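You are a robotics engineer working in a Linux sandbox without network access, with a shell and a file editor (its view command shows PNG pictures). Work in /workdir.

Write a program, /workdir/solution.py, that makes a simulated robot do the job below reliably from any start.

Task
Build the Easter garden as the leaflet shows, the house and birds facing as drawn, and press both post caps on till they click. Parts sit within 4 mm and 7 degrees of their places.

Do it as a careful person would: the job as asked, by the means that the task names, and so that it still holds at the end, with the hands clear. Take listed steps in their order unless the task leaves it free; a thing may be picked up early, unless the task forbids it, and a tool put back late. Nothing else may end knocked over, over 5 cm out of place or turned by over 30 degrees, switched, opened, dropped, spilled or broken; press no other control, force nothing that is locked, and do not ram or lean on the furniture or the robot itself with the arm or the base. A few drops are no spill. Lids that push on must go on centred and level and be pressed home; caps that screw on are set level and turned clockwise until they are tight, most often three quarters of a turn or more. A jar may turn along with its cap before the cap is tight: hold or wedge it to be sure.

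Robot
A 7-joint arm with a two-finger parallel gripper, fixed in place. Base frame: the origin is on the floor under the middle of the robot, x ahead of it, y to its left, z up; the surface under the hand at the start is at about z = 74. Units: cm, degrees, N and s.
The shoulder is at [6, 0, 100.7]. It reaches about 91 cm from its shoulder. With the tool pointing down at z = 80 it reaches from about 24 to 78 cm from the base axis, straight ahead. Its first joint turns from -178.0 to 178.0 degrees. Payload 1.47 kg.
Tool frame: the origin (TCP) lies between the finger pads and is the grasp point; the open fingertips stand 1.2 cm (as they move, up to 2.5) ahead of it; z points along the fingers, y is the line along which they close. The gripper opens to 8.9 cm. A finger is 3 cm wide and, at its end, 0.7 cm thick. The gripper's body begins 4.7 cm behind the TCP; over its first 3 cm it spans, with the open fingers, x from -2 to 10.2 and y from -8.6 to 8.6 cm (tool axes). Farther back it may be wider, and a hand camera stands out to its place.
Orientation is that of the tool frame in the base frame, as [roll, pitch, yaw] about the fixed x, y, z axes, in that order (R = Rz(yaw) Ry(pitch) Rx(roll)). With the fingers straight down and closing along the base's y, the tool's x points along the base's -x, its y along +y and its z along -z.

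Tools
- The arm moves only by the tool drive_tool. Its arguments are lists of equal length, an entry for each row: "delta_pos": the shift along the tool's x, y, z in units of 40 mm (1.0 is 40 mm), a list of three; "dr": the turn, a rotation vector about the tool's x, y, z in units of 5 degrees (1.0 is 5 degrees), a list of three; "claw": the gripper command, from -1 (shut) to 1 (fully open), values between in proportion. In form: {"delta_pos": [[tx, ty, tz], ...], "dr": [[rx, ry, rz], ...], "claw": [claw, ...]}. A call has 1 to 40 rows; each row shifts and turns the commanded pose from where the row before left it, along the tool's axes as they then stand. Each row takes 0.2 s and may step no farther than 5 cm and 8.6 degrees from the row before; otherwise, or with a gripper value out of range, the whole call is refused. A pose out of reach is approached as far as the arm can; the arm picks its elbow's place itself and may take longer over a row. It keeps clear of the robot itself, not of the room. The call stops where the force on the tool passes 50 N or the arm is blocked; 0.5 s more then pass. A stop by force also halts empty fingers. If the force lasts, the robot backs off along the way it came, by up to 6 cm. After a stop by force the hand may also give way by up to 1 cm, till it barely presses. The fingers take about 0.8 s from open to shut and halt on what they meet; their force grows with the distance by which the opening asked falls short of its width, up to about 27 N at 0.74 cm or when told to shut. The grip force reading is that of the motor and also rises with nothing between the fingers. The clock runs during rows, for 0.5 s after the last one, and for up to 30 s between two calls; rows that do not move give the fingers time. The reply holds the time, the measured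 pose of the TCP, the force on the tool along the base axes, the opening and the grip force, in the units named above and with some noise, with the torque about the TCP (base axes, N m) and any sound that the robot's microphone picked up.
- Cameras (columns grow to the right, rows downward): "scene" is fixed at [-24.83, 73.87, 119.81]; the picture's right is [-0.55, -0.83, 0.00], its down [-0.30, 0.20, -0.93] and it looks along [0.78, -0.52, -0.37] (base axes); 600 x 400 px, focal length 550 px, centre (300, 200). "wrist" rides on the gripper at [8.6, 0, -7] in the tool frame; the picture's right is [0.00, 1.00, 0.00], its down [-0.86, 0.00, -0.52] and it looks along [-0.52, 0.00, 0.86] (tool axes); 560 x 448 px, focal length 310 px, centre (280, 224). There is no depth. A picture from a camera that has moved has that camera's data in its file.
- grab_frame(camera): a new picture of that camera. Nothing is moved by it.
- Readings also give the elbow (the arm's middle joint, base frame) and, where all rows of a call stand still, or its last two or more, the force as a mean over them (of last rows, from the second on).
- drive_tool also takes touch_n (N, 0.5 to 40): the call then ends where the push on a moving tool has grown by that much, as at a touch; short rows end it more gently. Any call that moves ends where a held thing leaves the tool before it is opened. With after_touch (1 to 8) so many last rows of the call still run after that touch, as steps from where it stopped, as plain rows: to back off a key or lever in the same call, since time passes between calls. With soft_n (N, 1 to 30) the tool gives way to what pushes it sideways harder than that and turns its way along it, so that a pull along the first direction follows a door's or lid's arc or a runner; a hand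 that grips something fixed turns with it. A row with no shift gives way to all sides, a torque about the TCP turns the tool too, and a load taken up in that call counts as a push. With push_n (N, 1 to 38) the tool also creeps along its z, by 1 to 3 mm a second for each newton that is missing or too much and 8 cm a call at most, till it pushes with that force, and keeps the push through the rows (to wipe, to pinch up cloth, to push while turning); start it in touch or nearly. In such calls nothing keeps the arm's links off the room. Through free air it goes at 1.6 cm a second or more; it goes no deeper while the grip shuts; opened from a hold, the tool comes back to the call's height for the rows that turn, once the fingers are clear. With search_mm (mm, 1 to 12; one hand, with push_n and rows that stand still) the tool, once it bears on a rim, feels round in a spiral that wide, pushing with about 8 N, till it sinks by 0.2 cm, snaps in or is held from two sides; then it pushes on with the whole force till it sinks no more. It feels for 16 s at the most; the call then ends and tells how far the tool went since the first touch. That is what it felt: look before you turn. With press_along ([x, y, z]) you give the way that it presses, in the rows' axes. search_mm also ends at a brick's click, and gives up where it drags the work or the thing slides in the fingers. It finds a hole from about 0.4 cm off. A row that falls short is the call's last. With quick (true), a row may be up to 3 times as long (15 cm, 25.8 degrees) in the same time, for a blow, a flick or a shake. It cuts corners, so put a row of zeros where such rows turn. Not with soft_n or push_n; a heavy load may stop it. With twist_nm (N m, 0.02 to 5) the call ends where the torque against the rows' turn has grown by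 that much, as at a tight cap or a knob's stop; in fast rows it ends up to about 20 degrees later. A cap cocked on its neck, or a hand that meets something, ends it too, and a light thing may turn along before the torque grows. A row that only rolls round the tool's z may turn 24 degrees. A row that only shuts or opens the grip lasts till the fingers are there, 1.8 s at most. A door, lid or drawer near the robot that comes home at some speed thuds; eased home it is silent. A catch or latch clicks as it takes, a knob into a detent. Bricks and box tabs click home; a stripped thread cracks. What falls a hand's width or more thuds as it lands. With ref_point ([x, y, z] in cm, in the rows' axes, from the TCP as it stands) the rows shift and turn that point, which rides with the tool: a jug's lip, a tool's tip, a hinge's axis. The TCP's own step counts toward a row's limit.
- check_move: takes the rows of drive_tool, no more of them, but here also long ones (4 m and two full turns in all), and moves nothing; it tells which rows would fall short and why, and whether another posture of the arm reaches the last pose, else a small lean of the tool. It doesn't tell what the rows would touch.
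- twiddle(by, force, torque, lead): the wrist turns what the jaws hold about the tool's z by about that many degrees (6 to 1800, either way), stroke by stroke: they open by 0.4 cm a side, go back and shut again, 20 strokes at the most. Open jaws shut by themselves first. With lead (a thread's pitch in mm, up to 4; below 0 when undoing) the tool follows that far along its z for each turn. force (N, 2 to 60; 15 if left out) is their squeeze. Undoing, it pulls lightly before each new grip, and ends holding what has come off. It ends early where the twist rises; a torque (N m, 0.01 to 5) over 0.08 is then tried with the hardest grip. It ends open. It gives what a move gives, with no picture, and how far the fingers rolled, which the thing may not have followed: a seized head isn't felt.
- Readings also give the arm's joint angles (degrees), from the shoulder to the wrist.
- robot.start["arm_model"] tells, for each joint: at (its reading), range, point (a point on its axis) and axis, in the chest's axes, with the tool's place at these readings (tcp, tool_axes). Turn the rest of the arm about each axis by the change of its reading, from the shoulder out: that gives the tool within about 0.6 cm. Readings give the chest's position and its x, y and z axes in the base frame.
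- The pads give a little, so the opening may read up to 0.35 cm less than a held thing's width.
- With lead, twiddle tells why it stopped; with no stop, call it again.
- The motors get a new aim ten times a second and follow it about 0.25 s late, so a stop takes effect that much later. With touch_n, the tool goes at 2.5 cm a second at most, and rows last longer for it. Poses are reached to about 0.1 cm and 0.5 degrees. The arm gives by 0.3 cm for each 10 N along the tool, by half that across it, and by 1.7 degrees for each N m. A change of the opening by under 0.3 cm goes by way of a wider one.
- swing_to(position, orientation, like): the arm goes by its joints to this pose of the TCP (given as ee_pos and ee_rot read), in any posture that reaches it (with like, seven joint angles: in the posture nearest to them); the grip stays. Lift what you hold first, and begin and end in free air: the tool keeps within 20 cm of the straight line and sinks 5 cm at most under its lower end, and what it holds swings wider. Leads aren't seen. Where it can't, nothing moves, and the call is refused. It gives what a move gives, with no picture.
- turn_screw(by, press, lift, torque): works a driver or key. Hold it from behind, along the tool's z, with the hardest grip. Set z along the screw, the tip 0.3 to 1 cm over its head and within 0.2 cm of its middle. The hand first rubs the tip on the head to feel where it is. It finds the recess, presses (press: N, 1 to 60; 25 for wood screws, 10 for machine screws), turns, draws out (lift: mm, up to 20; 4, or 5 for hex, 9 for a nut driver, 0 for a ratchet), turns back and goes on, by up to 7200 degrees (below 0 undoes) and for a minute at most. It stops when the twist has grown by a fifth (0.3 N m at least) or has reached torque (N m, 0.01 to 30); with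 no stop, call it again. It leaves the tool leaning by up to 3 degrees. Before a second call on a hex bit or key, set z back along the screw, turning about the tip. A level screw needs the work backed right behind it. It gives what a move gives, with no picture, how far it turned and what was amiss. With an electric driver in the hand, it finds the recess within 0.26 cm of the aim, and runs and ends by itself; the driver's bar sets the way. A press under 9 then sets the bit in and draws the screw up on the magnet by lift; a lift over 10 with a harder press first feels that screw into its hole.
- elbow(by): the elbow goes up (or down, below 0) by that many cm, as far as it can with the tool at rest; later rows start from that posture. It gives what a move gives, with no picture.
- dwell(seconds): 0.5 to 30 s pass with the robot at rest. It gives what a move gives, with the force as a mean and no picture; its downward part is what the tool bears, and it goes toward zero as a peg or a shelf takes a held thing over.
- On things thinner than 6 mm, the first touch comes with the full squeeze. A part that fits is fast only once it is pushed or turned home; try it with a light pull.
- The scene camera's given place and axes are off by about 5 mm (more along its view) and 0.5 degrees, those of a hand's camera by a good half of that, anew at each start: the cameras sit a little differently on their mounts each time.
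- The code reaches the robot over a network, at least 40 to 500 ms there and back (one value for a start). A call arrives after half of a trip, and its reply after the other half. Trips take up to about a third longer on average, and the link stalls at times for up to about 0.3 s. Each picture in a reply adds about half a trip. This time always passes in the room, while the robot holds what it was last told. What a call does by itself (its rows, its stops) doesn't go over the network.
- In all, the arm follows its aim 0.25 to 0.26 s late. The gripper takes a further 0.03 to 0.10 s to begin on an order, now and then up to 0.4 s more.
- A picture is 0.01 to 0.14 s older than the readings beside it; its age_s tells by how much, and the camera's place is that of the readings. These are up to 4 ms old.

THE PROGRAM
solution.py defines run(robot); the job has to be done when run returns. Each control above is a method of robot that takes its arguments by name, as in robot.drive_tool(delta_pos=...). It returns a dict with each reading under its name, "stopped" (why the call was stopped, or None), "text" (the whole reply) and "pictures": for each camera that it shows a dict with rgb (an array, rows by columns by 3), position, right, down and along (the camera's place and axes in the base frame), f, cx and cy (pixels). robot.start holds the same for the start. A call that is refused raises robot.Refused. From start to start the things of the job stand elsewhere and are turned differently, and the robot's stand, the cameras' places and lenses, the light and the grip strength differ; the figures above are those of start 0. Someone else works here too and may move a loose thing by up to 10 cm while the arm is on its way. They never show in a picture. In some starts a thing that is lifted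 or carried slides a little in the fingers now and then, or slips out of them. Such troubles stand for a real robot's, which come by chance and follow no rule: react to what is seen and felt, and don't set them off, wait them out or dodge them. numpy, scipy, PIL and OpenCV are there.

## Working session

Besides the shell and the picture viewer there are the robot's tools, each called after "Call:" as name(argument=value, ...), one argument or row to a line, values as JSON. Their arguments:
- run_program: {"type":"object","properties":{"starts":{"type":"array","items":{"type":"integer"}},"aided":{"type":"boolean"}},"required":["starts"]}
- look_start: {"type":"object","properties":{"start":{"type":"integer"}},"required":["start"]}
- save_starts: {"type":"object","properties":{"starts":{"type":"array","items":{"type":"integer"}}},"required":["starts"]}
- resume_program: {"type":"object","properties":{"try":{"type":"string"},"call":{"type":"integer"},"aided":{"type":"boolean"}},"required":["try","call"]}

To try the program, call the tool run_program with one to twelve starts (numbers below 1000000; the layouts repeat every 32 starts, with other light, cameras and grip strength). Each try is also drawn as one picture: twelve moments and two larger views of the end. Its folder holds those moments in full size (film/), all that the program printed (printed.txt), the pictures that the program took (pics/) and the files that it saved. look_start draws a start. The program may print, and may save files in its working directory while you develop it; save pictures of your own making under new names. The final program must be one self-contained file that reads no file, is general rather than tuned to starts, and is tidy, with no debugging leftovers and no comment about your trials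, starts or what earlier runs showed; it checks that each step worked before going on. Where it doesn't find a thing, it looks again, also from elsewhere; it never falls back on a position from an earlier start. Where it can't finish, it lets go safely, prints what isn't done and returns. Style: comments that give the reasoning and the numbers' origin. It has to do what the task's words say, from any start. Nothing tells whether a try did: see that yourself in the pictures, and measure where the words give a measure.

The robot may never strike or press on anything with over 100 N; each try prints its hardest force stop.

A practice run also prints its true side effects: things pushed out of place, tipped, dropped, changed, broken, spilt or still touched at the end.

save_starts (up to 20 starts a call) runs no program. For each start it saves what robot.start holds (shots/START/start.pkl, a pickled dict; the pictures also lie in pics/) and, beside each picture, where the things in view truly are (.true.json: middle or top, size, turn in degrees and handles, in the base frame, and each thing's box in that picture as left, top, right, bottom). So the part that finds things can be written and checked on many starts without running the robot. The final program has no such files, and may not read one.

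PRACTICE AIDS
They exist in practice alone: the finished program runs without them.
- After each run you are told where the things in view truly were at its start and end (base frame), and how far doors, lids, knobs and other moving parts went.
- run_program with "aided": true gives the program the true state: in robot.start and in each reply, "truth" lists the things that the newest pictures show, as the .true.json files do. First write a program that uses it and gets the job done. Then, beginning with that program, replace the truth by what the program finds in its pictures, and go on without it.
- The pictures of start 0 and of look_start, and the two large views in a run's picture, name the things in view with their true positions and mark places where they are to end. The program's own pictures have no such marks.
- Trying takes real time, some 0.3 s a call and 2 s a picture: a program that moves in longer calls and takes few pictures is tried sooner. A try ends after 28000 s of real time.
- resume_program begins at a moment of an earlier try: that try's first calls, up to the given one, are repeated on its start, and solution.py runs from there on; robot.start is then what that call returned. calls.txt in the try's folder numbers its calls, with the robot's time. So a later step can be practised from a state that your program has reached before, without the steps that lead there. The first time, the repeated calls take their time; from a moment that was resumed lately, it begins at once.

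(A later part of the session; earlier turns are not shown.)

```bash
cd /workdir && cat src/g_plan.py src/h_scout.py
```

```text
# ---------------------------------------------------------------------------------------------
# Planning: room for the hand, routes, viewpoints and grasps
# ---------------------------------------------------------------------------------------------

# Points on a finger and on its knuckle: along the tool's x, outward from the pad, back from the tip.
FINGER = np.array([(x, out, back) for x in np.linspace(-1.5, 1.5, 5)
                   for back, thick in ((0, 0.72), (0.6, 0.9), (1.2, 1.1), (1.9, 1.3), (2.7, 1.4), (3.5, 1.45), (4.3, 1.5))
                   for out in (0, thick)])
KNUCKLE = np.array([(x, out, back) for x in (-1.8, -0.6, 0.6, 1.8)
                    for out, back in ((1, 4.4), (2, 4.4), (2.8, 5.2), (3.6, 6.2), (4.2, 7.4), (4.2, 8.6))])
# Points on the rest of the hand, from the robot's sheet and the scene camera's pictures.
HAND = np.vstack([box((-2.1, 0, 2.1), np.linspace(-5, 5, 7), (-4.7,)),
                  *[box((-half, half), np.linspace(-5, 5, 6), (z,)) for half, z in ((2.6, -7), (3.4, -9.5), (3.9, -12), (3.9, -15))],
                  lathe([(4.5, -18), (4.8, -21), (5, -24), (5, -28)], sides=10),
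                  box((-6, -4), (-1.8, 0, 1.8), (-8, -10.3, -12.5)),  # the block on the back of the hand
                  box((7, 9, 11), (-1.6, 0, 1.6), (-6.2, -10)), box((5.5,), (0,), (-10.5,))])  # the camera
CAMERA_PLACE = np.array([8.6, 0, -7])


def both_sides(points, gaps):
    """Finger points in the tool's frame for each of the gaps."""
    gaps = np.reshape(gaps, (-1, 1))
    x, y, z = np.broadcast_arrays(points[:, 0], gaps / 2 + points[:, 1], fingertip(gaps) - points[:, 2])
    return np.concatenate([np.stack([x, y, z], -1), np.stack([x, -y, z], -1)], 1)


def carried(tools, points):
    return np.float32(points) @ np.float32(tools[:, :3, :3].transpose(0, 2, 1)) + np.float32(tools[:, None, :3, 3])


def headroom(relief, tools, points, margin):
    """For each tool pose, how high the lowest of the points stays over all that is within `margin` of it."""
    placed = carried(tools, points)
    return (placed[..., 2] - relief.at(placed, margin)).min(1)


def raised(relief, tool, load):
    """The tool's pose, lifted until all the points that ride with it are well clear of everything."""
    return shifted(tool, max(0.0, 2.0 - headroom(relief, tool[None], load, 2.0)[0]) * UP)


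def room(relief, tools, gaps):
    """The free width (cm, in steps) beside the fingers at each tool pose; below 0 where the hand doesn't fit."""
    free, gaps = np.full(len(tools), -1.0), np.broadcast_to(gaps, len(tools))
    left = np.nonzero(headroom(relief, tools, HAND, 1.2) > 0.6)[0]
    left = left[headroom(relief, tools[left], both_sides(KNUCKLE, gaps[left]), 0.5) > 0.3]
    for margin in (0.0, 0.2, 0.4, 0.7):
        left = left[headroom(relief, tools[left], both_sides(FINGER, gaps[left]), margin) > 0.1]
        free[left] = margin
        if margin == 0.2:  # more counts only where the rest of the hand has room to spare as well
            left = left[headroom(relief, tools[left], HAND, 2.0) > 1.0]
    return free


def cramp(free):
    """The cost of so little room."""
    return np.interp(free, (0, 0.2, 0.4, 0.7), (6, 2.5, 0.8, 0))


def along_tool(tools, distance):
    moved = np.array(tools)
    moved[..., :3, 3] += np.reshape(distance, np.shape(distance) + (1,)) * moved[..., :3, 2]
    return moved


def approach_to(tools):
    """The hand comes straight down by 3 cm, and goes the last 3 cm along the fingers."""
    above = along_tool(tools, -3.0)
    above[..., 2, 3] += 3
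    return above


class Router:
    """Postures and swings that keep the arm, the hand and what it holds off everything."""

    DETOURS = ((0, 0), (4, 0), (8, 0), (4, 8), (12, 5), (8, 15), (20, 10), (14, 24), (6, -8))  # cm up and drawn in

    def __init__(self, kinematics):
        self.kinematics = kinematics

    def arm_clear(self, relief, q):
        """Whether the wrist and forearm stay off the table's things, and the hand off the robot."""
        tools, joints, _ = self.kinematics.forward(q)
        wrist, elbow, shoulder = joints[:, 5], joints[:, 3], self.kinematics.shoulder
        links = np.stack([wrist, 0.7 * wrist + 0.3 * elbow, 0.4 * wrist + 0.6 * elbow], 1)
        clear = (links[..., 2] - relief.at(links, 6.0)).min(1) > 6  # these links are up to 6 cm in radius
        hand = np.concatenate([carried(tools, HAND[::3]), wrist[:, None]], 1)
        for a, b, radius in ((shoulder - 30 * UP, shoulder, 12.0), (shoulder, elbow, 12.0), (elbow, links[:, 1], 7.0)):
            a, b = (np.broadcast_to(end, wrist.shape)[:, None] for end in (a, b))
            share = np.clip(((hand - a) * (b - a)).sum(-1) / ((b - a) ** 2).sum(-1), 0, 1)
            clear &= np.linalg.norm(hand - a - share[..., None] * (b - a), axis=-1).min(1) > radius
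        return clear

    def postures(self, relief, tools, seeds=None):
        q, reached = self.kinematics.inverse(tools, seeds)
        return q, reached & self.arm_clear(relief, q)

    def in_reach(self, tools):
        """A quick first test: the flange's place lies in the shell that the arm can reach."""
        distance = np.linalg.norm(along_tool(tools, -24.7)[..., :3, 3] - self.kinematics.shoulder, axis=-1)
        return (distance > 17) & (distance < 73)

    def routes(self, relief, q0, T0, T1, load):
        """Lists of swings (a pose and a posture each) from T0 to T1, both in free air; the plainest first.

        A swing goes straight in the joints and may sag, so it is tried higher, in more pieces, and
        drawn in toward the robot, away from the leaflet. `load` holds all points that ride with the tool.
        """
        (qa,), _ = self.kinematics.inverse(T0, q0)
        (qb,), reached = self.postures(relief, T1)
        least = min(1.2, headroom(relief, T0[None], load, 1.5)[0] - 0.2)
        for (lift, back), pieces in itertools.product(self.DETOURS if reached[0] else (), (1, 2, 4)):
            q = np.linspace(qa, qb, pieces + 1)
            tools = self.kinematics.forward(q)[0]
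            tools[1:-1, 2, 3] = np.maximum(tools[1:-1, 2, 3], max(T0[2, 3], T1[2, 3]))
            tools[:, :3, 3] += lift * UP + back * unit((self.kinematics.shoulder - tools[:, :3, 3]) * [1, 1, 0])
            q, good = self.kinematics.inverse(tools, q)
            swings = [*zip(tools, q), (T1, qb)] if lift or back else [*zip(tools[1:-1], q[1:-1]), (T1, qb)]
            starts = [qa] + [posture for _, posture in swings]
            if good.all() and all(self.swing_clear(relief, a, b, load, least) for a, b in zip(starts, starts[1:])):
                yield swings

    def swing_clear(self, relief, qa, qb, load, least):
        path = np.linspace(qa, qb, 4 + int(np.abs(qb - qa).max() / 3))
        tools = self.kinematics.forward(path)[0]
        heights = tools[:, 2, 3]
        return (heights.min() > heights[[0, -1]].min() - 3 and headroom(relief, tools, load, 1.5).min() > least
                and self.arm_clear(relief, path[2:]).all())

    def viewpoints(self, arm, relief, screens, points, load, distances, count, slant):
        """Tool poses from which the camera sees the points well, from sides as far apart as may be."""
        target = points.mean(0)
        outward = unit((target - self.kinematics.shoulder) * [1, 1, 0])
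        sights = [-UP] + [turn(UP, a) @ outward * np.sin(s) - UP * np.cos(s) for s in np.radians([20, 35, 50]) for a in range(0, 360, 30)]
        tools, along, cost = [], [], []
        for sight, (rank, distance) in itertools.product(sights, enumerate(distances)):
            covered = hidden(screens, target - distance * sight, points, 0.3).mean()
            for a in range(0, 360, 90):
                tools.append(arm.looking(target, sight, distance, turn(UP, a) @ outward, 10))
                along.append(sight)
                cost.append(8 * covered + 1.5 * rank + ((angle(sight, -UP) - slant) / 25) ** 2)
        tools, along, cost = np.array(tools), np.array(along), np.array(cost)
        keep = self.in_reach(tools) & (headroom(relief, tools, load, 2.0) > 2)
        if not keep.any():
            return []
        tools, along, cost = tools[keep], along[keep], cost[keep]
        q, good = self.postures(relief, tools)
        cost, chosen, last = np.where(good, cost + strain_of(q), np.inf), [], arm.q
        while len(chosen) < count and np.isfinite(cost.min()):
            best = (cost + np.abs(q - last).max(1) / 90).argmin()
            chosen.append(tools[best])
            apart, last = angle(along, along[best]), q[best]
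            cost = np.where(apart < 10, np.inf, cost + 8 * np.maximum(0, 1 - apart / 55))
        return chosen


# Where the fingers may close on each part: the point midway between the pads, the closing
# direction (None: any way across the part's axis), the width there, and a cost for lesser holds.
HOLDS = {
    POST: [((0, 0, z), axis, 1.6, cost) for z, cost in ((3.2, 0), (4.0, 0.3)) for axis in (X_AXIS, Y_AXIS)],
    PICKET: [((0, y, z), axis, width, cost) for z in (4.2, 5.6)
             for y, axis, width, cost in ((0, Y_AXIS, 0.5, 0), (-0.24, X_AXIS, 1.8, 0.5), (0.24, X_AXIS, 1.8, 0.5))],
    RAIL: [((x, 0, z), Y_AXIS, 1.7, abs(x) / 3) for x in (0, -3.4, 3.4) for z in (0.25, 0.55)] + [((0, 0, 0.4), UP, 0.8, 3)],
    CAP: [((0, 0, 0.95), None, 2.02, 0)],
    HOUSE: [((0, 0, z), axis, width, 0) for z in (3.4, 4.6) for axis, width in ((X_AXIS, 4.8), (Y_AXIS, 4.0))],
    ROOF: [((0, 0, 1.2), Y_AXIS, 4.8, 0), ((0, 0, 0.2), X_AXIS, 6.2, 3)],
    HEN: [((0, 0, 2.75), Y_AXIS, 2.6, 0), ((0.18, 0, 4.6), X_AXIS, 4.88, 3), ((0, 0, 2.75), X_AXIS, 3.98, 3)],
    CHICK: [((0, 0, 2.28), None, 2.9, 0)],
    EGG: [((0, 0, 2.49), None, 2.6, 0)],
    **{tulip: [((0, 0, 6.0), None, 2.15, 0), ((0, 0, 3.2), None, 0.6, 1)] for tulip in TULIPS.values()},
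}
# Flat pads don't square a round body, so the camera has to see how its peg or stem stands.
FOOT_IN_SIGHT = {CHICK: 1.0, EGG: 2.0, **{tulip: 0.4 for tulip in TULIPS.values()}}


class Grasps:
    """Ways to hold a part: the tool's poses in its frame, the fingers' gap when shut and open, and costs.

    `blind` is a further cost, for setting the part into a hole when the camera can't see its foot.
    """

    PLAY = 0.4  # cm between each open finger and the part
    # Where the hold lies on the pads: from their middle line and back from the tip. The corners reach flat things.
    ON_PADS = [*itertools.product((-0.9, -0.45, 0, 0.45, 0.9), (0.4, 0.6, 0.9, 1.4, 2.2)), (-1.25, 0.25), (1.25, 0.25)]

    def __init__(self, tools, width, opening, cost, blind=0.0):
        self.tools, self.width, self.opening, self.cost, self.blind = map(np.array, (tools, width, opening, cost, blind))

    @classmethod
    def on(cls, model, T):
        """All that suit a part which lies as it does at T."""
        up = T[2, :3]
        found = []
        for centre, axis, width, cost in HOLDS[model]:
            if axis is not None:
                axes = [axis, -axis]
            else:  # a standing part is taken from any side, a lying one with the fingers about level
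                level = unit(np.cross(UP, up) + 1e-6 * X_AXIS)
                axes = [turn(UP, a) @ level for a in (np.arange(0, 360, 15) if abs(up[2]) > 0.8 else (0, 20, -20, 180, 160, 200))]
            for y in (a for a in axes if abs(a @ up) < 0.65):
                down = unit(y * (y @ up) - up)
                found += [(*centre, *y, *down, lean, *on_pads, width, cost) for lean in range(-70, 71, 10) for on_pads in cls.ON_PADS]
        found = np.reshape(found, (-1, 14))
        centre, y, down, (lean, x, depth, width, cost) = found[:, :3], found[:, 3:6], found[:, 6:9], found[:, 9:].T
        z = down * np.cos(np.radians(lean))[:, None] + np.cross(y, down) * np.sin(np.radians(lean))[:, None]
        tools = np.tile(np.eye(4), (len(found), 1, 1))
        tools[:, :3, :3] = np.stack([np.cross(y, z), y, z], -1)
        tip = fingertip(width)
        tools[:, :3, 3] = centre - x[:, None] * tools[:, :3, 0] - (tip - depth)[:, None] * z
        seen = (np.float32(model.skin) - np.float32(tools[:, None, :3, 3])) @ np.float32(tools[:, :3, :3])
        ahead, aside = seen[..., 2] - np.float32(tip[:, None]), np.abs(seen[..., 0])
        pinched, passed = ((np.abs(seen[..., 1]) * ((aside < 1.5 + slack) & (ahead < slack))).max(1) for slack in (0.15, 0.4))
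        # Nothing wider than the hold may come between the pads, and nothing may reach the palm.
        fits = (pinched < width / 2 + 0.09) & (np.where(aside < 12, seen[..., 2], 0).min(1) > -3.9)
        opening = np.minimum(2 * (np.maximum(passed, width / 2) + cls.PLAY), Arm.WIDEST)
        cost = cost + 1.2 * x ** 2 + np.interp(depth, (0.25, 0.4, 0.6, 0.9, 1.4, 2.2), (9, 4, 1.2, 0.3, 0, 0.1))
        sight = angle(tools[:, :3, :3] @ CAMERA_PLACE + tools[:, :3, 3], UP)
        blind = FOOT_IN_SIGHT.get(model, 0) * np.interp(sight, (30, 45, 55), (6, 2, 0))
        return cls(tools[fits], width[fits], opening[fits], cost[fits], blind[fits])

    def costs_at(self, relief, router, T, among, lean_weight):
        """What it costs to have the hand at each grasp with the part at T (inf where it can't be)."""
        cost = np.full(len(self.tools), np.inf)
        tools = T @ self.tools
        lean = angle(tools[:, :3, 2], -UP)
        among = np.nonzero(among & (lean < 85) & router.in_reach(tools))[0]
        free = room(relief, tools[among], self.opening[among])
        for back, gaps in ((0, self.width), (1.5, self.opening), (3, self.opening)):
            among, free = among[free >= 0], free[free >= 0]
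            free = np.minimum(free, room(relief, along_tool(tools[among], -back), gaps[among]))
        cost[among[free >= 0]] = (cramp(free) + lean_weight * (lean[among] / 45) ** 2)[free >= 0]
        return cost


class Move:
    """A grasp and the seat to which it takes the part."""

    def __init__(self, grasps, k, seat, cost):
        self.tool, self.width, self.opening = grasps.tools[k], grasps.width[k], grasps.opening[k]
        self.seat, self.cost = seat, cost


def plan_move(grasps, T, seats, relief, router):
    """The cheapest move of a part from T (None: it is in the hand) to one of the seats, or None."""
    picking = grasps.cost + (0 if T is None else grasps.costs_at(relief, router, T, np.isfinite(grasps.cost), 0.7))
    if not seats or not np.isfinite(picking).any():
        return None
    goals = np.array([seat.T for seat in seats])
    costs = np.array([picking + seat.cost + grasps.blind * (seat.depth > 0)
                      + grasps.costs_at(relief, router, seat.T, np.isfinite(picking), 1.5) for seat in seats])
    order = np.argsort(costs, axis=None)[:np.isfinite(costs).sum()]
    which, ks = np.unravel_index(order, costs.shape)
    # Grasps that differ only in where they meet the pads stand or fall together, so keep the best of each.
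    _, first = np.unique(np.c_[which, grasps.tools[ks, :3, :3].reshape(-1, 9).round(2)], axis=0, return_index=True)
    first = np.sort(first)[:900]
    for batch in np.array_split(first, len(first) // 100 + 1) if len(first) else ():
        ends = [goals[which[batch]]] if T is None else [T, goals[which[batch]]]
        tools = np.vstack([end @ grasps.tools[ks[batch]] for end in ends])
        q, good = router.postures(relief, approach_to(tools))
        q, reached = router.postures(relief, tools, q)
        strain = np.where(good & reached, strain_of(q), np.inf).reshape(len(ends), -1).sum(0)
        total = costs[which[batch], ks[batch]] + strain
        if np.isfinite(total.min()):
            best = batch[total.argmin()]
            return Move(grasps, ks[best], seats[which[best]], total.min())
    return None


def strain_of(q):
    """A cost for postures that are twisted, folded tight or nearly stretched, where small moves go badly."""
    return ((q[:, 2] / 60) ** 2 + 0.3 * (q[:, 4] / 90) ** 2 + 0.3 * (q[:, 6] / 160) ** 4
            + (np.maximum(q[:, 3] - 155, 0) / 10) ** 2 + (np.maximum(45 - q[:, 3], 0) / 15) ** 2)


# ---------------------------------------------------------------------------------------------
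# Going about and looking
# ---------------------------------------------------------------------------------------------

class Setback(Exception):
    """Something didn't go as planned; the step begins again from what is seen then."""


class NoWay(Setback):
    """The arm can't get to a pose."""


class Scout:
    """Takes the hand from place to place, and keeps the world up to date with its camera."""

    TALLEST = 8.0  # no part reaches higher over the mat, however it lies
    SURVEY = ((-30, 8), (-10, -2), (14, 2), (36, 0), (38, 22), (24, 24))  # overlapping views of the mat and its surroundings

    def __init__(self, robot):
        self.robot, self.arm, self.rng = robot, Arm(robot), np.random.default_rng(0)
        self.router = Router(self.arm.kinematics)
        self.world = None
        self.part, self.held = None, None  # what is in the hand, and its pose in the tool's frame
        self.lay, self.grip = None, None  # its pose before it was lifted, and the fingers' gap on it

    def load(self, gap=None):
        """The points that ride with the tool."""
        gap = self.arm.gap if gap is None else gap
        points = [HAND, both_sides(FINGER, gap)[0], both_sides(KNUCKLE, gap)[0]]
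        return np.vstack(points + ([apply(self.held, self.part.model.skin)] if self.part else []))

    def go_on(self):
        """After a move that should meet nothing."""
        if self.arm.stopped:
            raise Setback("the arm stopped: " + self.arm.stopped)

    def open_to(self, gap, relief):
        """Sets the empty fingers, high enough for them to meet nothing."""
        arm = self.arm
        if abs(arm.asked_gap - gap) > 0.01:
            clear = raised(relief, arm.aim, np.vstack([self.load(), self.load(gap)]))
            if clear[2, 3] > arm.aim[2, 3] + 1:
                arm.line(clear)
            arm.set_gap(gap)

    def travel(self, T, relief):
        """Up, over and down to T."""
        arm, load = self.arm, self.load()
        clear = raised(relief, arm.aim, load)
        if clear[2, 3] > arm.aim[2, 3] + 0.3:
            arm.line(clear)
            self.go_on()
        for refusals in range(3):
            routes = self.router.routes(relief, arm.q, arm.T, raised(relief, T, load), load)
            swings = next(itertools.islice(routes, refusals, None), None)
            if swings is None:
                break
            try:
                for swing in swings:
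                    arm.swing(*swing)
                    self.go_on()
            except self.robot.Refused:
                continue
            if arm.aim[2, 3] > T[2, 3] + 0.1:
                arm.line(T, touch_n=6)
                self.go_on()
            return
        raise NoWay("no way there")

    def views_of(self, points, distances, count, slant, skip=(), cautious=False):
        """Pictures of some points. Cautious, the hand stays over whatever may lie about unseen."""
        world = self.world
        relief = Relief(world.kit, world.shapes(), self.TALLEST) if cautious else world.relief()
        if self.part is None:
            self.open_to(Arm.WIDEST, relief)
        views = []
        for T in self.router.viewpoints(self.arm, relief, world.screens(*skip), points, self.load(), distances, count, slant):
            with contextlib.suppress(NoWay):
                self.travel(T, relief)
                views.append(self.arm.look())
        return views

    def find_plate(self):
        """The plate's rough pose and the picture of it, taken high over the green things that the scene camera sees."""
        arm = self.arm
        scene = View(self.robot.grab_frame(camera="scene")["pictures"]["scene"], np.eye(4))
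        ahead = [turn(UP, a)[:2, 0] * 48 for a in (0, 35, -35, 70, -70)]
        for middle in [patch.mean(0) for patch in green_patches(scene)[:2]] + ahead:
            for _ in range(2):  # the second look is centred on the green that the first one shows
                T = arm.looking(np.r_[middle, TABLE_Z], -UP, 45, np.r_[middle, 0], 8)
                q, reached = arm.kinematics.inverse(T)
                if not reached[0]:
                    break
                try:
                    arm.swing(T, q[0])
                except self.robot.Refused:
                    break
                view = arm.look()
                plate, patches = plate_in(view), green_patches(view)
                if plate is not None:
                    return plate, view
                if not patches:
                    break
                middle = patches[0].mean(0)
        raise Setback("the plate wasn't found")

    def get_bearings(self):
        """Finds the kit, corrects the camera's mount on the plate, and notes where every part lies."""
        self.arm.mount[:] = np.eye(4)
        plate, view = self.find_plate()
        self.world = world = World(plate, [view])
        world.leaflet.T = find_leaflet([Evidence(view, world)], world, self.rng)
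        views = [view] + self.views_of(apply(plate, PLATE.corners), (27, 32), 3, 35, [world.plate], cautious=True)
        plate, support = calibrate(plate, views, world.screens(world.plate))
        if support < 0.7 or len(views) < 3:
            raise Setback("the pictures of the plate don't agree")
        leaflet, self.world = world.leaflet, World(plate, views)
        world, self.world.leaflet = self.world, leaflet
        views += self.survey()
        self.track(world.holders, views)
        leaflet.T = None
        leaflet.T = find_leaflet([Evidence(view, world) for view in views], world, self.rng)
        for part in world.parts:
            if part.T is None:
                self.identify(part, views)

    def survey(self):
        return [view for at in self.SURVEY
                for view in self.views_of(apply(self.world.kit, [(*at, 0)]), (36, 42), 1, 0, self.world.parts, cautious=True)]

    def track(self, carrier, views):
        """Follows the plate or the holders, which lie loose on the table. Tells whether the views show it."""
        others = self.world.screens(carrier) + ([(self.part.model, self.arm.T @ self.held)] if self.part else [])

        def fitted(T):
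            level = near(T, carrier.model.middle, (0.3, 0.3, 0.01), (0.01, 0.01, 1.5))
            return fit(carrier.model, T, views, level, (7, 4, 2.5, 1.5), others)

        T, support = fitted(carrier.T)
        if support < 0.6:
            T, support = max((fitted(shifted(carrier.T, by)) for by in box((-0.7, 0, 0.7), (-0.7, 0, 0.7), (0,))), key=lambda f: f[1])
        if support > 0.5:
            self.world.shift(carrier, T)
        return support > 0.5

    def refind_plate(self):
        world = self.world
        views = self.views_of(apply(world.plate.T, [PLATE.middle]), (42,), 1, 0, world.things(), cautious=True)
        if not self.track(world.plate, views):
            plate, view = self.find_plate()
            world.shift(world.plate, shifted(plate, (world.kit[2, 3] - plate[2, 3]) * UP))
            self.track(world.plate, [view])

    def identify(self, part, views, around=None, within=np.inf, thorough=False):
        """Looks for a part in the views, and notes where it lies. Gives the sighting, if there is one."""
        world = self.world
        evidences, others = [Evidence(view, world, [part]) for view in views], world.screens(part)
        places = spot(part.model, evidences, world, around, within)[:3]
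        sightings = [recognise(part.model, place, evidences, world, others, self.rng) for place in places]
        if part.T is not None:
            sightings.append(Sighting(part.model, part.T, evidences, others))
        best = max((s for s in sightings if s.holds), key=lambda s: s.merit, default=None)
        if best:
            best = refine(part.model, best, evidences, others) if thorough else best
            part.T = best.T
        return best

    def search(self, part, around=None):
        """Looks for a part where it last was, and failing that all over the table."""
        part.T = part.carrier = None
        if around is not None and self.identify(part, self.views_of(around[None], (32, 38), 3, 25, cautious=True), around, 20):
            return
        if not self.identify(part, self.survey()):
            raise Setback("it is nowhere to be seen")

    def locate(self, part):
        """Measures a loose part's pose from close by, and sees to it that its neighbours are as noted."""
        for _ in range(3):
            if part.T is None:
                self.search(part, part.lost_at)
            place = apply(part.T, part.model.core.middle)
            views = self.views_of(apply(part.T, part.model.corners), (20, 25, 31), 3, 35, [part])
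            if len(views) < 2 or not self.identify(part, views, place, 12, thorough=True):
                self.search(part, place)
            elif np.linalg.norm(apply(part.T, part.model.core.middle) - place) < 4:  # else it was at the pictures' edge
                self.review(views, part)
                return views
        raise Setback("its pose stays unclear")

    def review(self, views, but):
        """Checks the other loose parts that the views show, and looks for those that are gone."""
        world = self.world
        for part in [p for p in world.parts if p is not but and p.T is not None and p.carrier is None]:
            place = apply(part.T, part.model.core.middle)
            showing = [view for view in views if view.shows(view.pixels(place), 25)]
            if len(showing) < 2:
                continue
            sighting = Sighting(part.model, part.T, [Evidence(view, world, [part]) for view in showing], world.screens(part))
            if sighting.holds and sighting.support > 0.6:
                part.T = sighting.T
            elif sighting.area > part.model.radius ** 2 and not self.identify(part, views, place, 14):
                self.search(part, place)
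```

```bash
cd /workdir && cat src/i_fit.py
```

```text
# ---------------------------------------------------------------------------------------------
# Picking up, setting in and pressing home
# ---------------------------------------------------------------------------------------------

# How far a held part's heading may be off, and how far off it still goes in (degrees). The rail's
# ends and a peg's corners have 0.1 cm to spare; flat pads square the other parts well enough.
HEADING = {RAIL: (0.3, 0.5), HEN: (2, 5), CHICK: (3, 5), EGG: (3, 5)}


class Fitter(Scout):
    """Carries out single moves, checking each stage by touch and by eye."""

    LIGHT = 3.5  # N; enough for a hole's chamfer to lead the foot in, too little to tip the part in the fingers
    FIRM = 10.0  # N; once the hole holds the foot
    HOME = 0.2  # cm that a part may stand proud, half of what the task allows

    def pick(self, part, move, views):
        arm, relief = self.arm, self.world.relief()
        self.open_to(move.opening, relief)
        self.travel(approach_to(part.T @ move.tool), relief)
        self.last_look(part, views)
        tool = part.T @ move.tool
        arm.line(along_tool(tool, -3.0), step=1.0, touch_n=4)
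        if not arm.stopped:
            arm.line(tool, step=0.5, touch_n=4)
        if np.linalg.norm(arm.T[:3, 3] - tool[:3, 3]) < 0.35:
            arm.set_gap(0)
            if -0.45 < arm.gap - move.width < 0.25:  # the pads give by up to 0.35 cm
                # The fingers have centred the part; along the pads it is where they found it.
                self.held = pose(apply(inv(arm.T), tool[:3, 3]) * [1, 0, 1]) @ inv(move.tool)
                self.part, self.lay, self.grip = part, part.T, arm.gap
                part.T = part.carrier = None
                arm.rise(1.5, step=0.4)
                return self.check_grip()
            arm.set_gap(max(move.opening, arm.gap + 0.5))
        part.carrier = None
        part.shunned.append(tool)
        self.withdraw()
        raise Setback("the fingers didn't get it")

    def last_look(self, part, views):
        """Someone may have moved the part while the arm was on its way."""
        world, model, view = self.world, part.model, self.arm.look()
        if part.carrier:
            self.track(part.carrier, [view])
        others = world.screens(part)
        T, support = fit(model, part.T, [view], near(part.T, model.middle, (0.2, 0.2, 0.02), (1, 1, 3)), others=others)
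        shift, turned = differ(model, T, part.T)
        if support < 0.5 or shift > (0.4 if part.carrier else 0.2) or turned > 8:
            part.carrier = None
            raise Setback("it isn't where it was")
        part.T = fit(model, part.T, views + [view], near(part.T, model.middle, 0.1, 1), (1.5,), others)[0] if views else T

    def check_grip(self):
        if self.arm.gap < 0.5 * self.grip:
            self.part.lost_at = np.r_[self.arm.T[:2, 3], self.world.kit[2, 3] + 1]
            self.part = None
            raise Setback("it slipped out of the fingers")

    def withdraw(self):
        self.arm.line(along_tool(self.arm.aim, -3.0), step=0.75)
        self.arm.rise(3)

    def regard(self, carrier, felt=False):
        """One picture tells how the part sits in the fingers, and where the carrier below it is."""
        self.check_grip()
        view = self.arm.look()
        self.held = in_fingers(self.part.model, self.held, view, self.world.screens(), felt)
        return carrier is self.world.mat or self.track(carrier, [view])

    def place(self, move, seats):
        """Takes the held part to one of the seats and lets go of it there. Gives that seat."""
        arm, world = self.arm, self.world
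        for _ in range(4):
            relief = world.relief()
            self.travel(raised(relief, move.seat.T @ inv(self.held), self.load()), relief)
            if not self.regard(move.seat.carrier):
                if move.seat.carrier is not world.plate:
                    raise Setback("the holder doesn't show")
                self.refind_plate()
                continue
            if np.abs(apply(move.tool @ self.held, self.part.model.corners) - self.part.model.corners).max() > 0.3:
                move = self.replan(move, seats, relief)
            above = raised(relief, move.seat.T @ inv(self.held), self.load())
            if turn_size(above[:3, :3], arm.aim[:3, :3]) < 25 and np.linalg.norm(above[:3, 3] - arm.aim[:3, 3]) < 4:
                arm.line(above)
                (self.insert if move.seat.depth else self.set_down)(move.seat)
                self.let_go(move.opening, move.seat.carrier)
                return move.seat
        raise Setback("it doesn't come to rest over its place")

    def replan(self, move, seats, relief):
        """With the part as it really sits in the fingers, another of the seats may suit the hand better."""
        now = (self.arm.T @ self.held)[:3, :3]
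        nearby = [Seat(s.carrier, s.on_carrier, s.depth, s.cost + turn_size(s.T[:3, :3], now) / 30) for s in seats]
        move = plan_move(Grasps([inv(self.held)], [move.width], [move.opening], [0.0]), None, nearby, relief, self.router)
        if move is None:
            raise Setback("it sits too badly in the fingers")
        return move

    def over(self, seat, height, off=(0, 0, 0)):
        """The tool's pose with the part so high over its seat, and off by (x, y, degrees) in the seat's frame."""
        return shifted(seat.T @ pose((*off[:2], 0), turn(UP, off[2])) @ inv(self.held), height * UP)

    def proud(self, seat):
        return (self.arm.T @ self.held)[2, 3] - seat.T[2, 3]

    def set_down(self, seat):
        self.arm.line(self.over(seat, 0.7), step=0.5, touch_n=4)
        if not self.arm.stopped:
            self.arm.line(self.over(seat, -0.8), step=0.1, touch_n=2)
        self.check_grip()

    def insert(self, seat):
        """From straight above, gets the part into its seat, with a new look and a wider search each time round."""
        arm = self.arm
        for breadth in (1, 1.3, 1.8, 2.5):
            arm.line(self.over(seat, seat.depth + 1.2), step=0.5, touch_n=4)  # so high, foot and hole show apart
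            if arm.stopped:
                arm.rise(1.0)
            self.regard(seat.carrier, felt=breadth > 1)
            if turn_size(self.over(seat, 0)[:3, :3], arm.aim[:3, :3]) > 12:
                break  # the hand's room wasn't checked for that
            if self.feel_in(seat, breadth):
                return
        arm.rise(1.5)
        raise Setback("it didn't go in")

    def feel_in(self, seat, breadth):
        """Dabs the foot at the hole, each time where the misses so far leave the best odds. Tells whether it went in.

        A hole takes the foot only from 0.1 cm off, and the joints' friction lets the arm stray by
        as much. Sliding the foot over the rim instead would tip the part or drag the loose plate.
        """
        arm, rng, model = self.arm, self.rng, self.part.model
        doubt, slack = HEADING.get(model, (0, 360))
        sight = unit(seat.T[:3, 3] - apply(self.over(seat, 0), CAMERA_PLACE))
        guesses = breadth * rng.standard_t(3, (3000, 3)) * (0.06, 0.06, doubt)
        guesses[:, :2] += breadth * 0.07 * rng.standard_t(3, (3000, 1)) * (sight @ seat.T[:3, :2])  # one picture tells depth badly
        guesses[0], odds = 0, np.ones(len(guesses))

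        def takes(feet, window):
            return np.exp(-0.5 * (((feet[:, None] - guesses) / (window, window, slack)) ** 2).sum(-1))

        chances = takes(guesses[:400], 0.08)
        for _ in range(9):
            arm.line(self.over(seat, seat.depth + 0.3, guesses[(chances @ odds).argmax()]), step=0.3, touch_n=self.LIGHT)
            height = self.sink(seat)
            if height < self.HOME + 0.1:
                return True
            if model is not RAIL and abs(height - seat.depth) > 0.22:
                if height > seat.depth or not self.held_sideways():  # it is on the rim, so it has slid in the fingers
                    self.held = inv(arm.T) @ shifted(arm.T @ self.held, (seat.depth - height) * UP)
                    return False
                if height < seat.depth - 0.5:
                    return True
            foot = inv(seat.T) @ arm.T @ self.held
            odds *= 1 - 0.85 * takes(np.r_[foot[:2, 3], np.degrees(np.arctan2(foot[1, 0], foot[0, 0]))][None], 0.06)[0]
            if height < seat.depth - 0.15:  # caught askew
                arm.rise(seat.depth + 0.2 - height, step=0.4)
        return False

    def sink(self, seat):
        """Lowers the part as long as it gains ground. Gives how proud it then stands.

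        The arm stops 0.25 s late and takes 30 N a cm, so at 0.2 cm a second it overshoots by 1.5 N.
        A touch also takes the strain out of the arm, so that the next push starts better centred.
        """
        arm, before = self.arm, seat.depth
        arm.rise(seat.depth - 0.6 - self.proud(seat), step=0.04, touch_n=self.LIGHT)
        while self.HOME < self.proud(seat) < before - 0.03:
            before = self.proud(seat)
            if arm.stopped and before > 0.6:
                arm.rise(-0.5, step=0.04, touch_n=self.LIGHT)
            else:
                arm.rise(-before - 0.5, step=0.1, touch_n=self.FIRM if before < 0.6 else self.LIGHT)
        self.check_grip()
        return self.proud(seat)

    def held_sideways(self):
        """Whether a hole holds the foot: along the fingers' closing line the part can't give way in them."""
        arm, start = self.arm, self.arm.aim
        arm.line(start @ pose((0, 0.35, 0)), step=0.04, touch_n=2.5)
        held = bool(arm.stopped)
        arm.line(start)
        return held

    def let_go(self, opening, carrier):
        arm, part = self.arm, self.part
        arm.line(arm.T)  # takes the load off, so that nothing springs when the fingers open
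        part.T, part.carrier = arm.T @ self.held, None if carrier is self.world.mat else carrier
        self.part = None
        arm.set_gap(opening)
        self.withdraw()

    def standing(self, part, seat, views):
        """How high the views show the part over its seat; None if it doesn't stand there."""
        model, others = part.model, self.world.screens(part)
        self.track(seat.carrier, views)
        guesses = [shifted(seat.T, height * UP) for height in np.arange(0, seat.depth, 0.45)]
        fits = [fit(model, T, views, near(T, (0, 0, 0), (0.04, 0.04, 0.2), 2), others=others) for T in guesses]
        T, support = max(fits, key=lambda f: f[1] - 0.1 * abs(f[0][2, 3] - seat.T[2, 3]))
        height = T[2, 3] - seat.T[2, 3]
        shift, turned = differ(model, T, shifted(seat.T, height * UP))
        if support < 0.55 or shift > 0.3 or turned > 5.5:
            return None
        part.T = T
        return height

    def press(self, part, force):
        """Presses on the top of a part with the shut fingers."""
        arm, relief = self.arm, self.world.relief()
        points = apply(part.T, part.model.points)
        top = points[points[:, 2] > points[:, 2].max() - 0.1]
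        top = np.r_[top[:, :2].mean(0), top[:, 2].max()]
        down = [self.world.plate.T[:3, :3] @ turn(UP, a) @ turn(X_AXIS, 180) for a in range(0, 360, 15)]
        tools = np.array([pose(top + (fingertip(0) + 0.3) * UP, R) for R in down])
        q, good = self.router.postures(relief, tools)
        free = room(relief, tools, 0.0)
        cost = np.where(good & (free >= 0), cramp(free) + strain_of(q) + np.abs(q - arm.q).max(1) / 180, np.inf)
        if not np.isfinite(cost.min()):
            raise Setback("there is no room to press it")
        tool = tools[cost.argmin()]
        self.open_to(0.0, relief)
        self.travel(tool, relief)
        arm.rise(-1.5 - force * Arm.GIVE[2], step=0.15, touch_n=force)
        arm.line(shifted(tool, 5 * UP))
```

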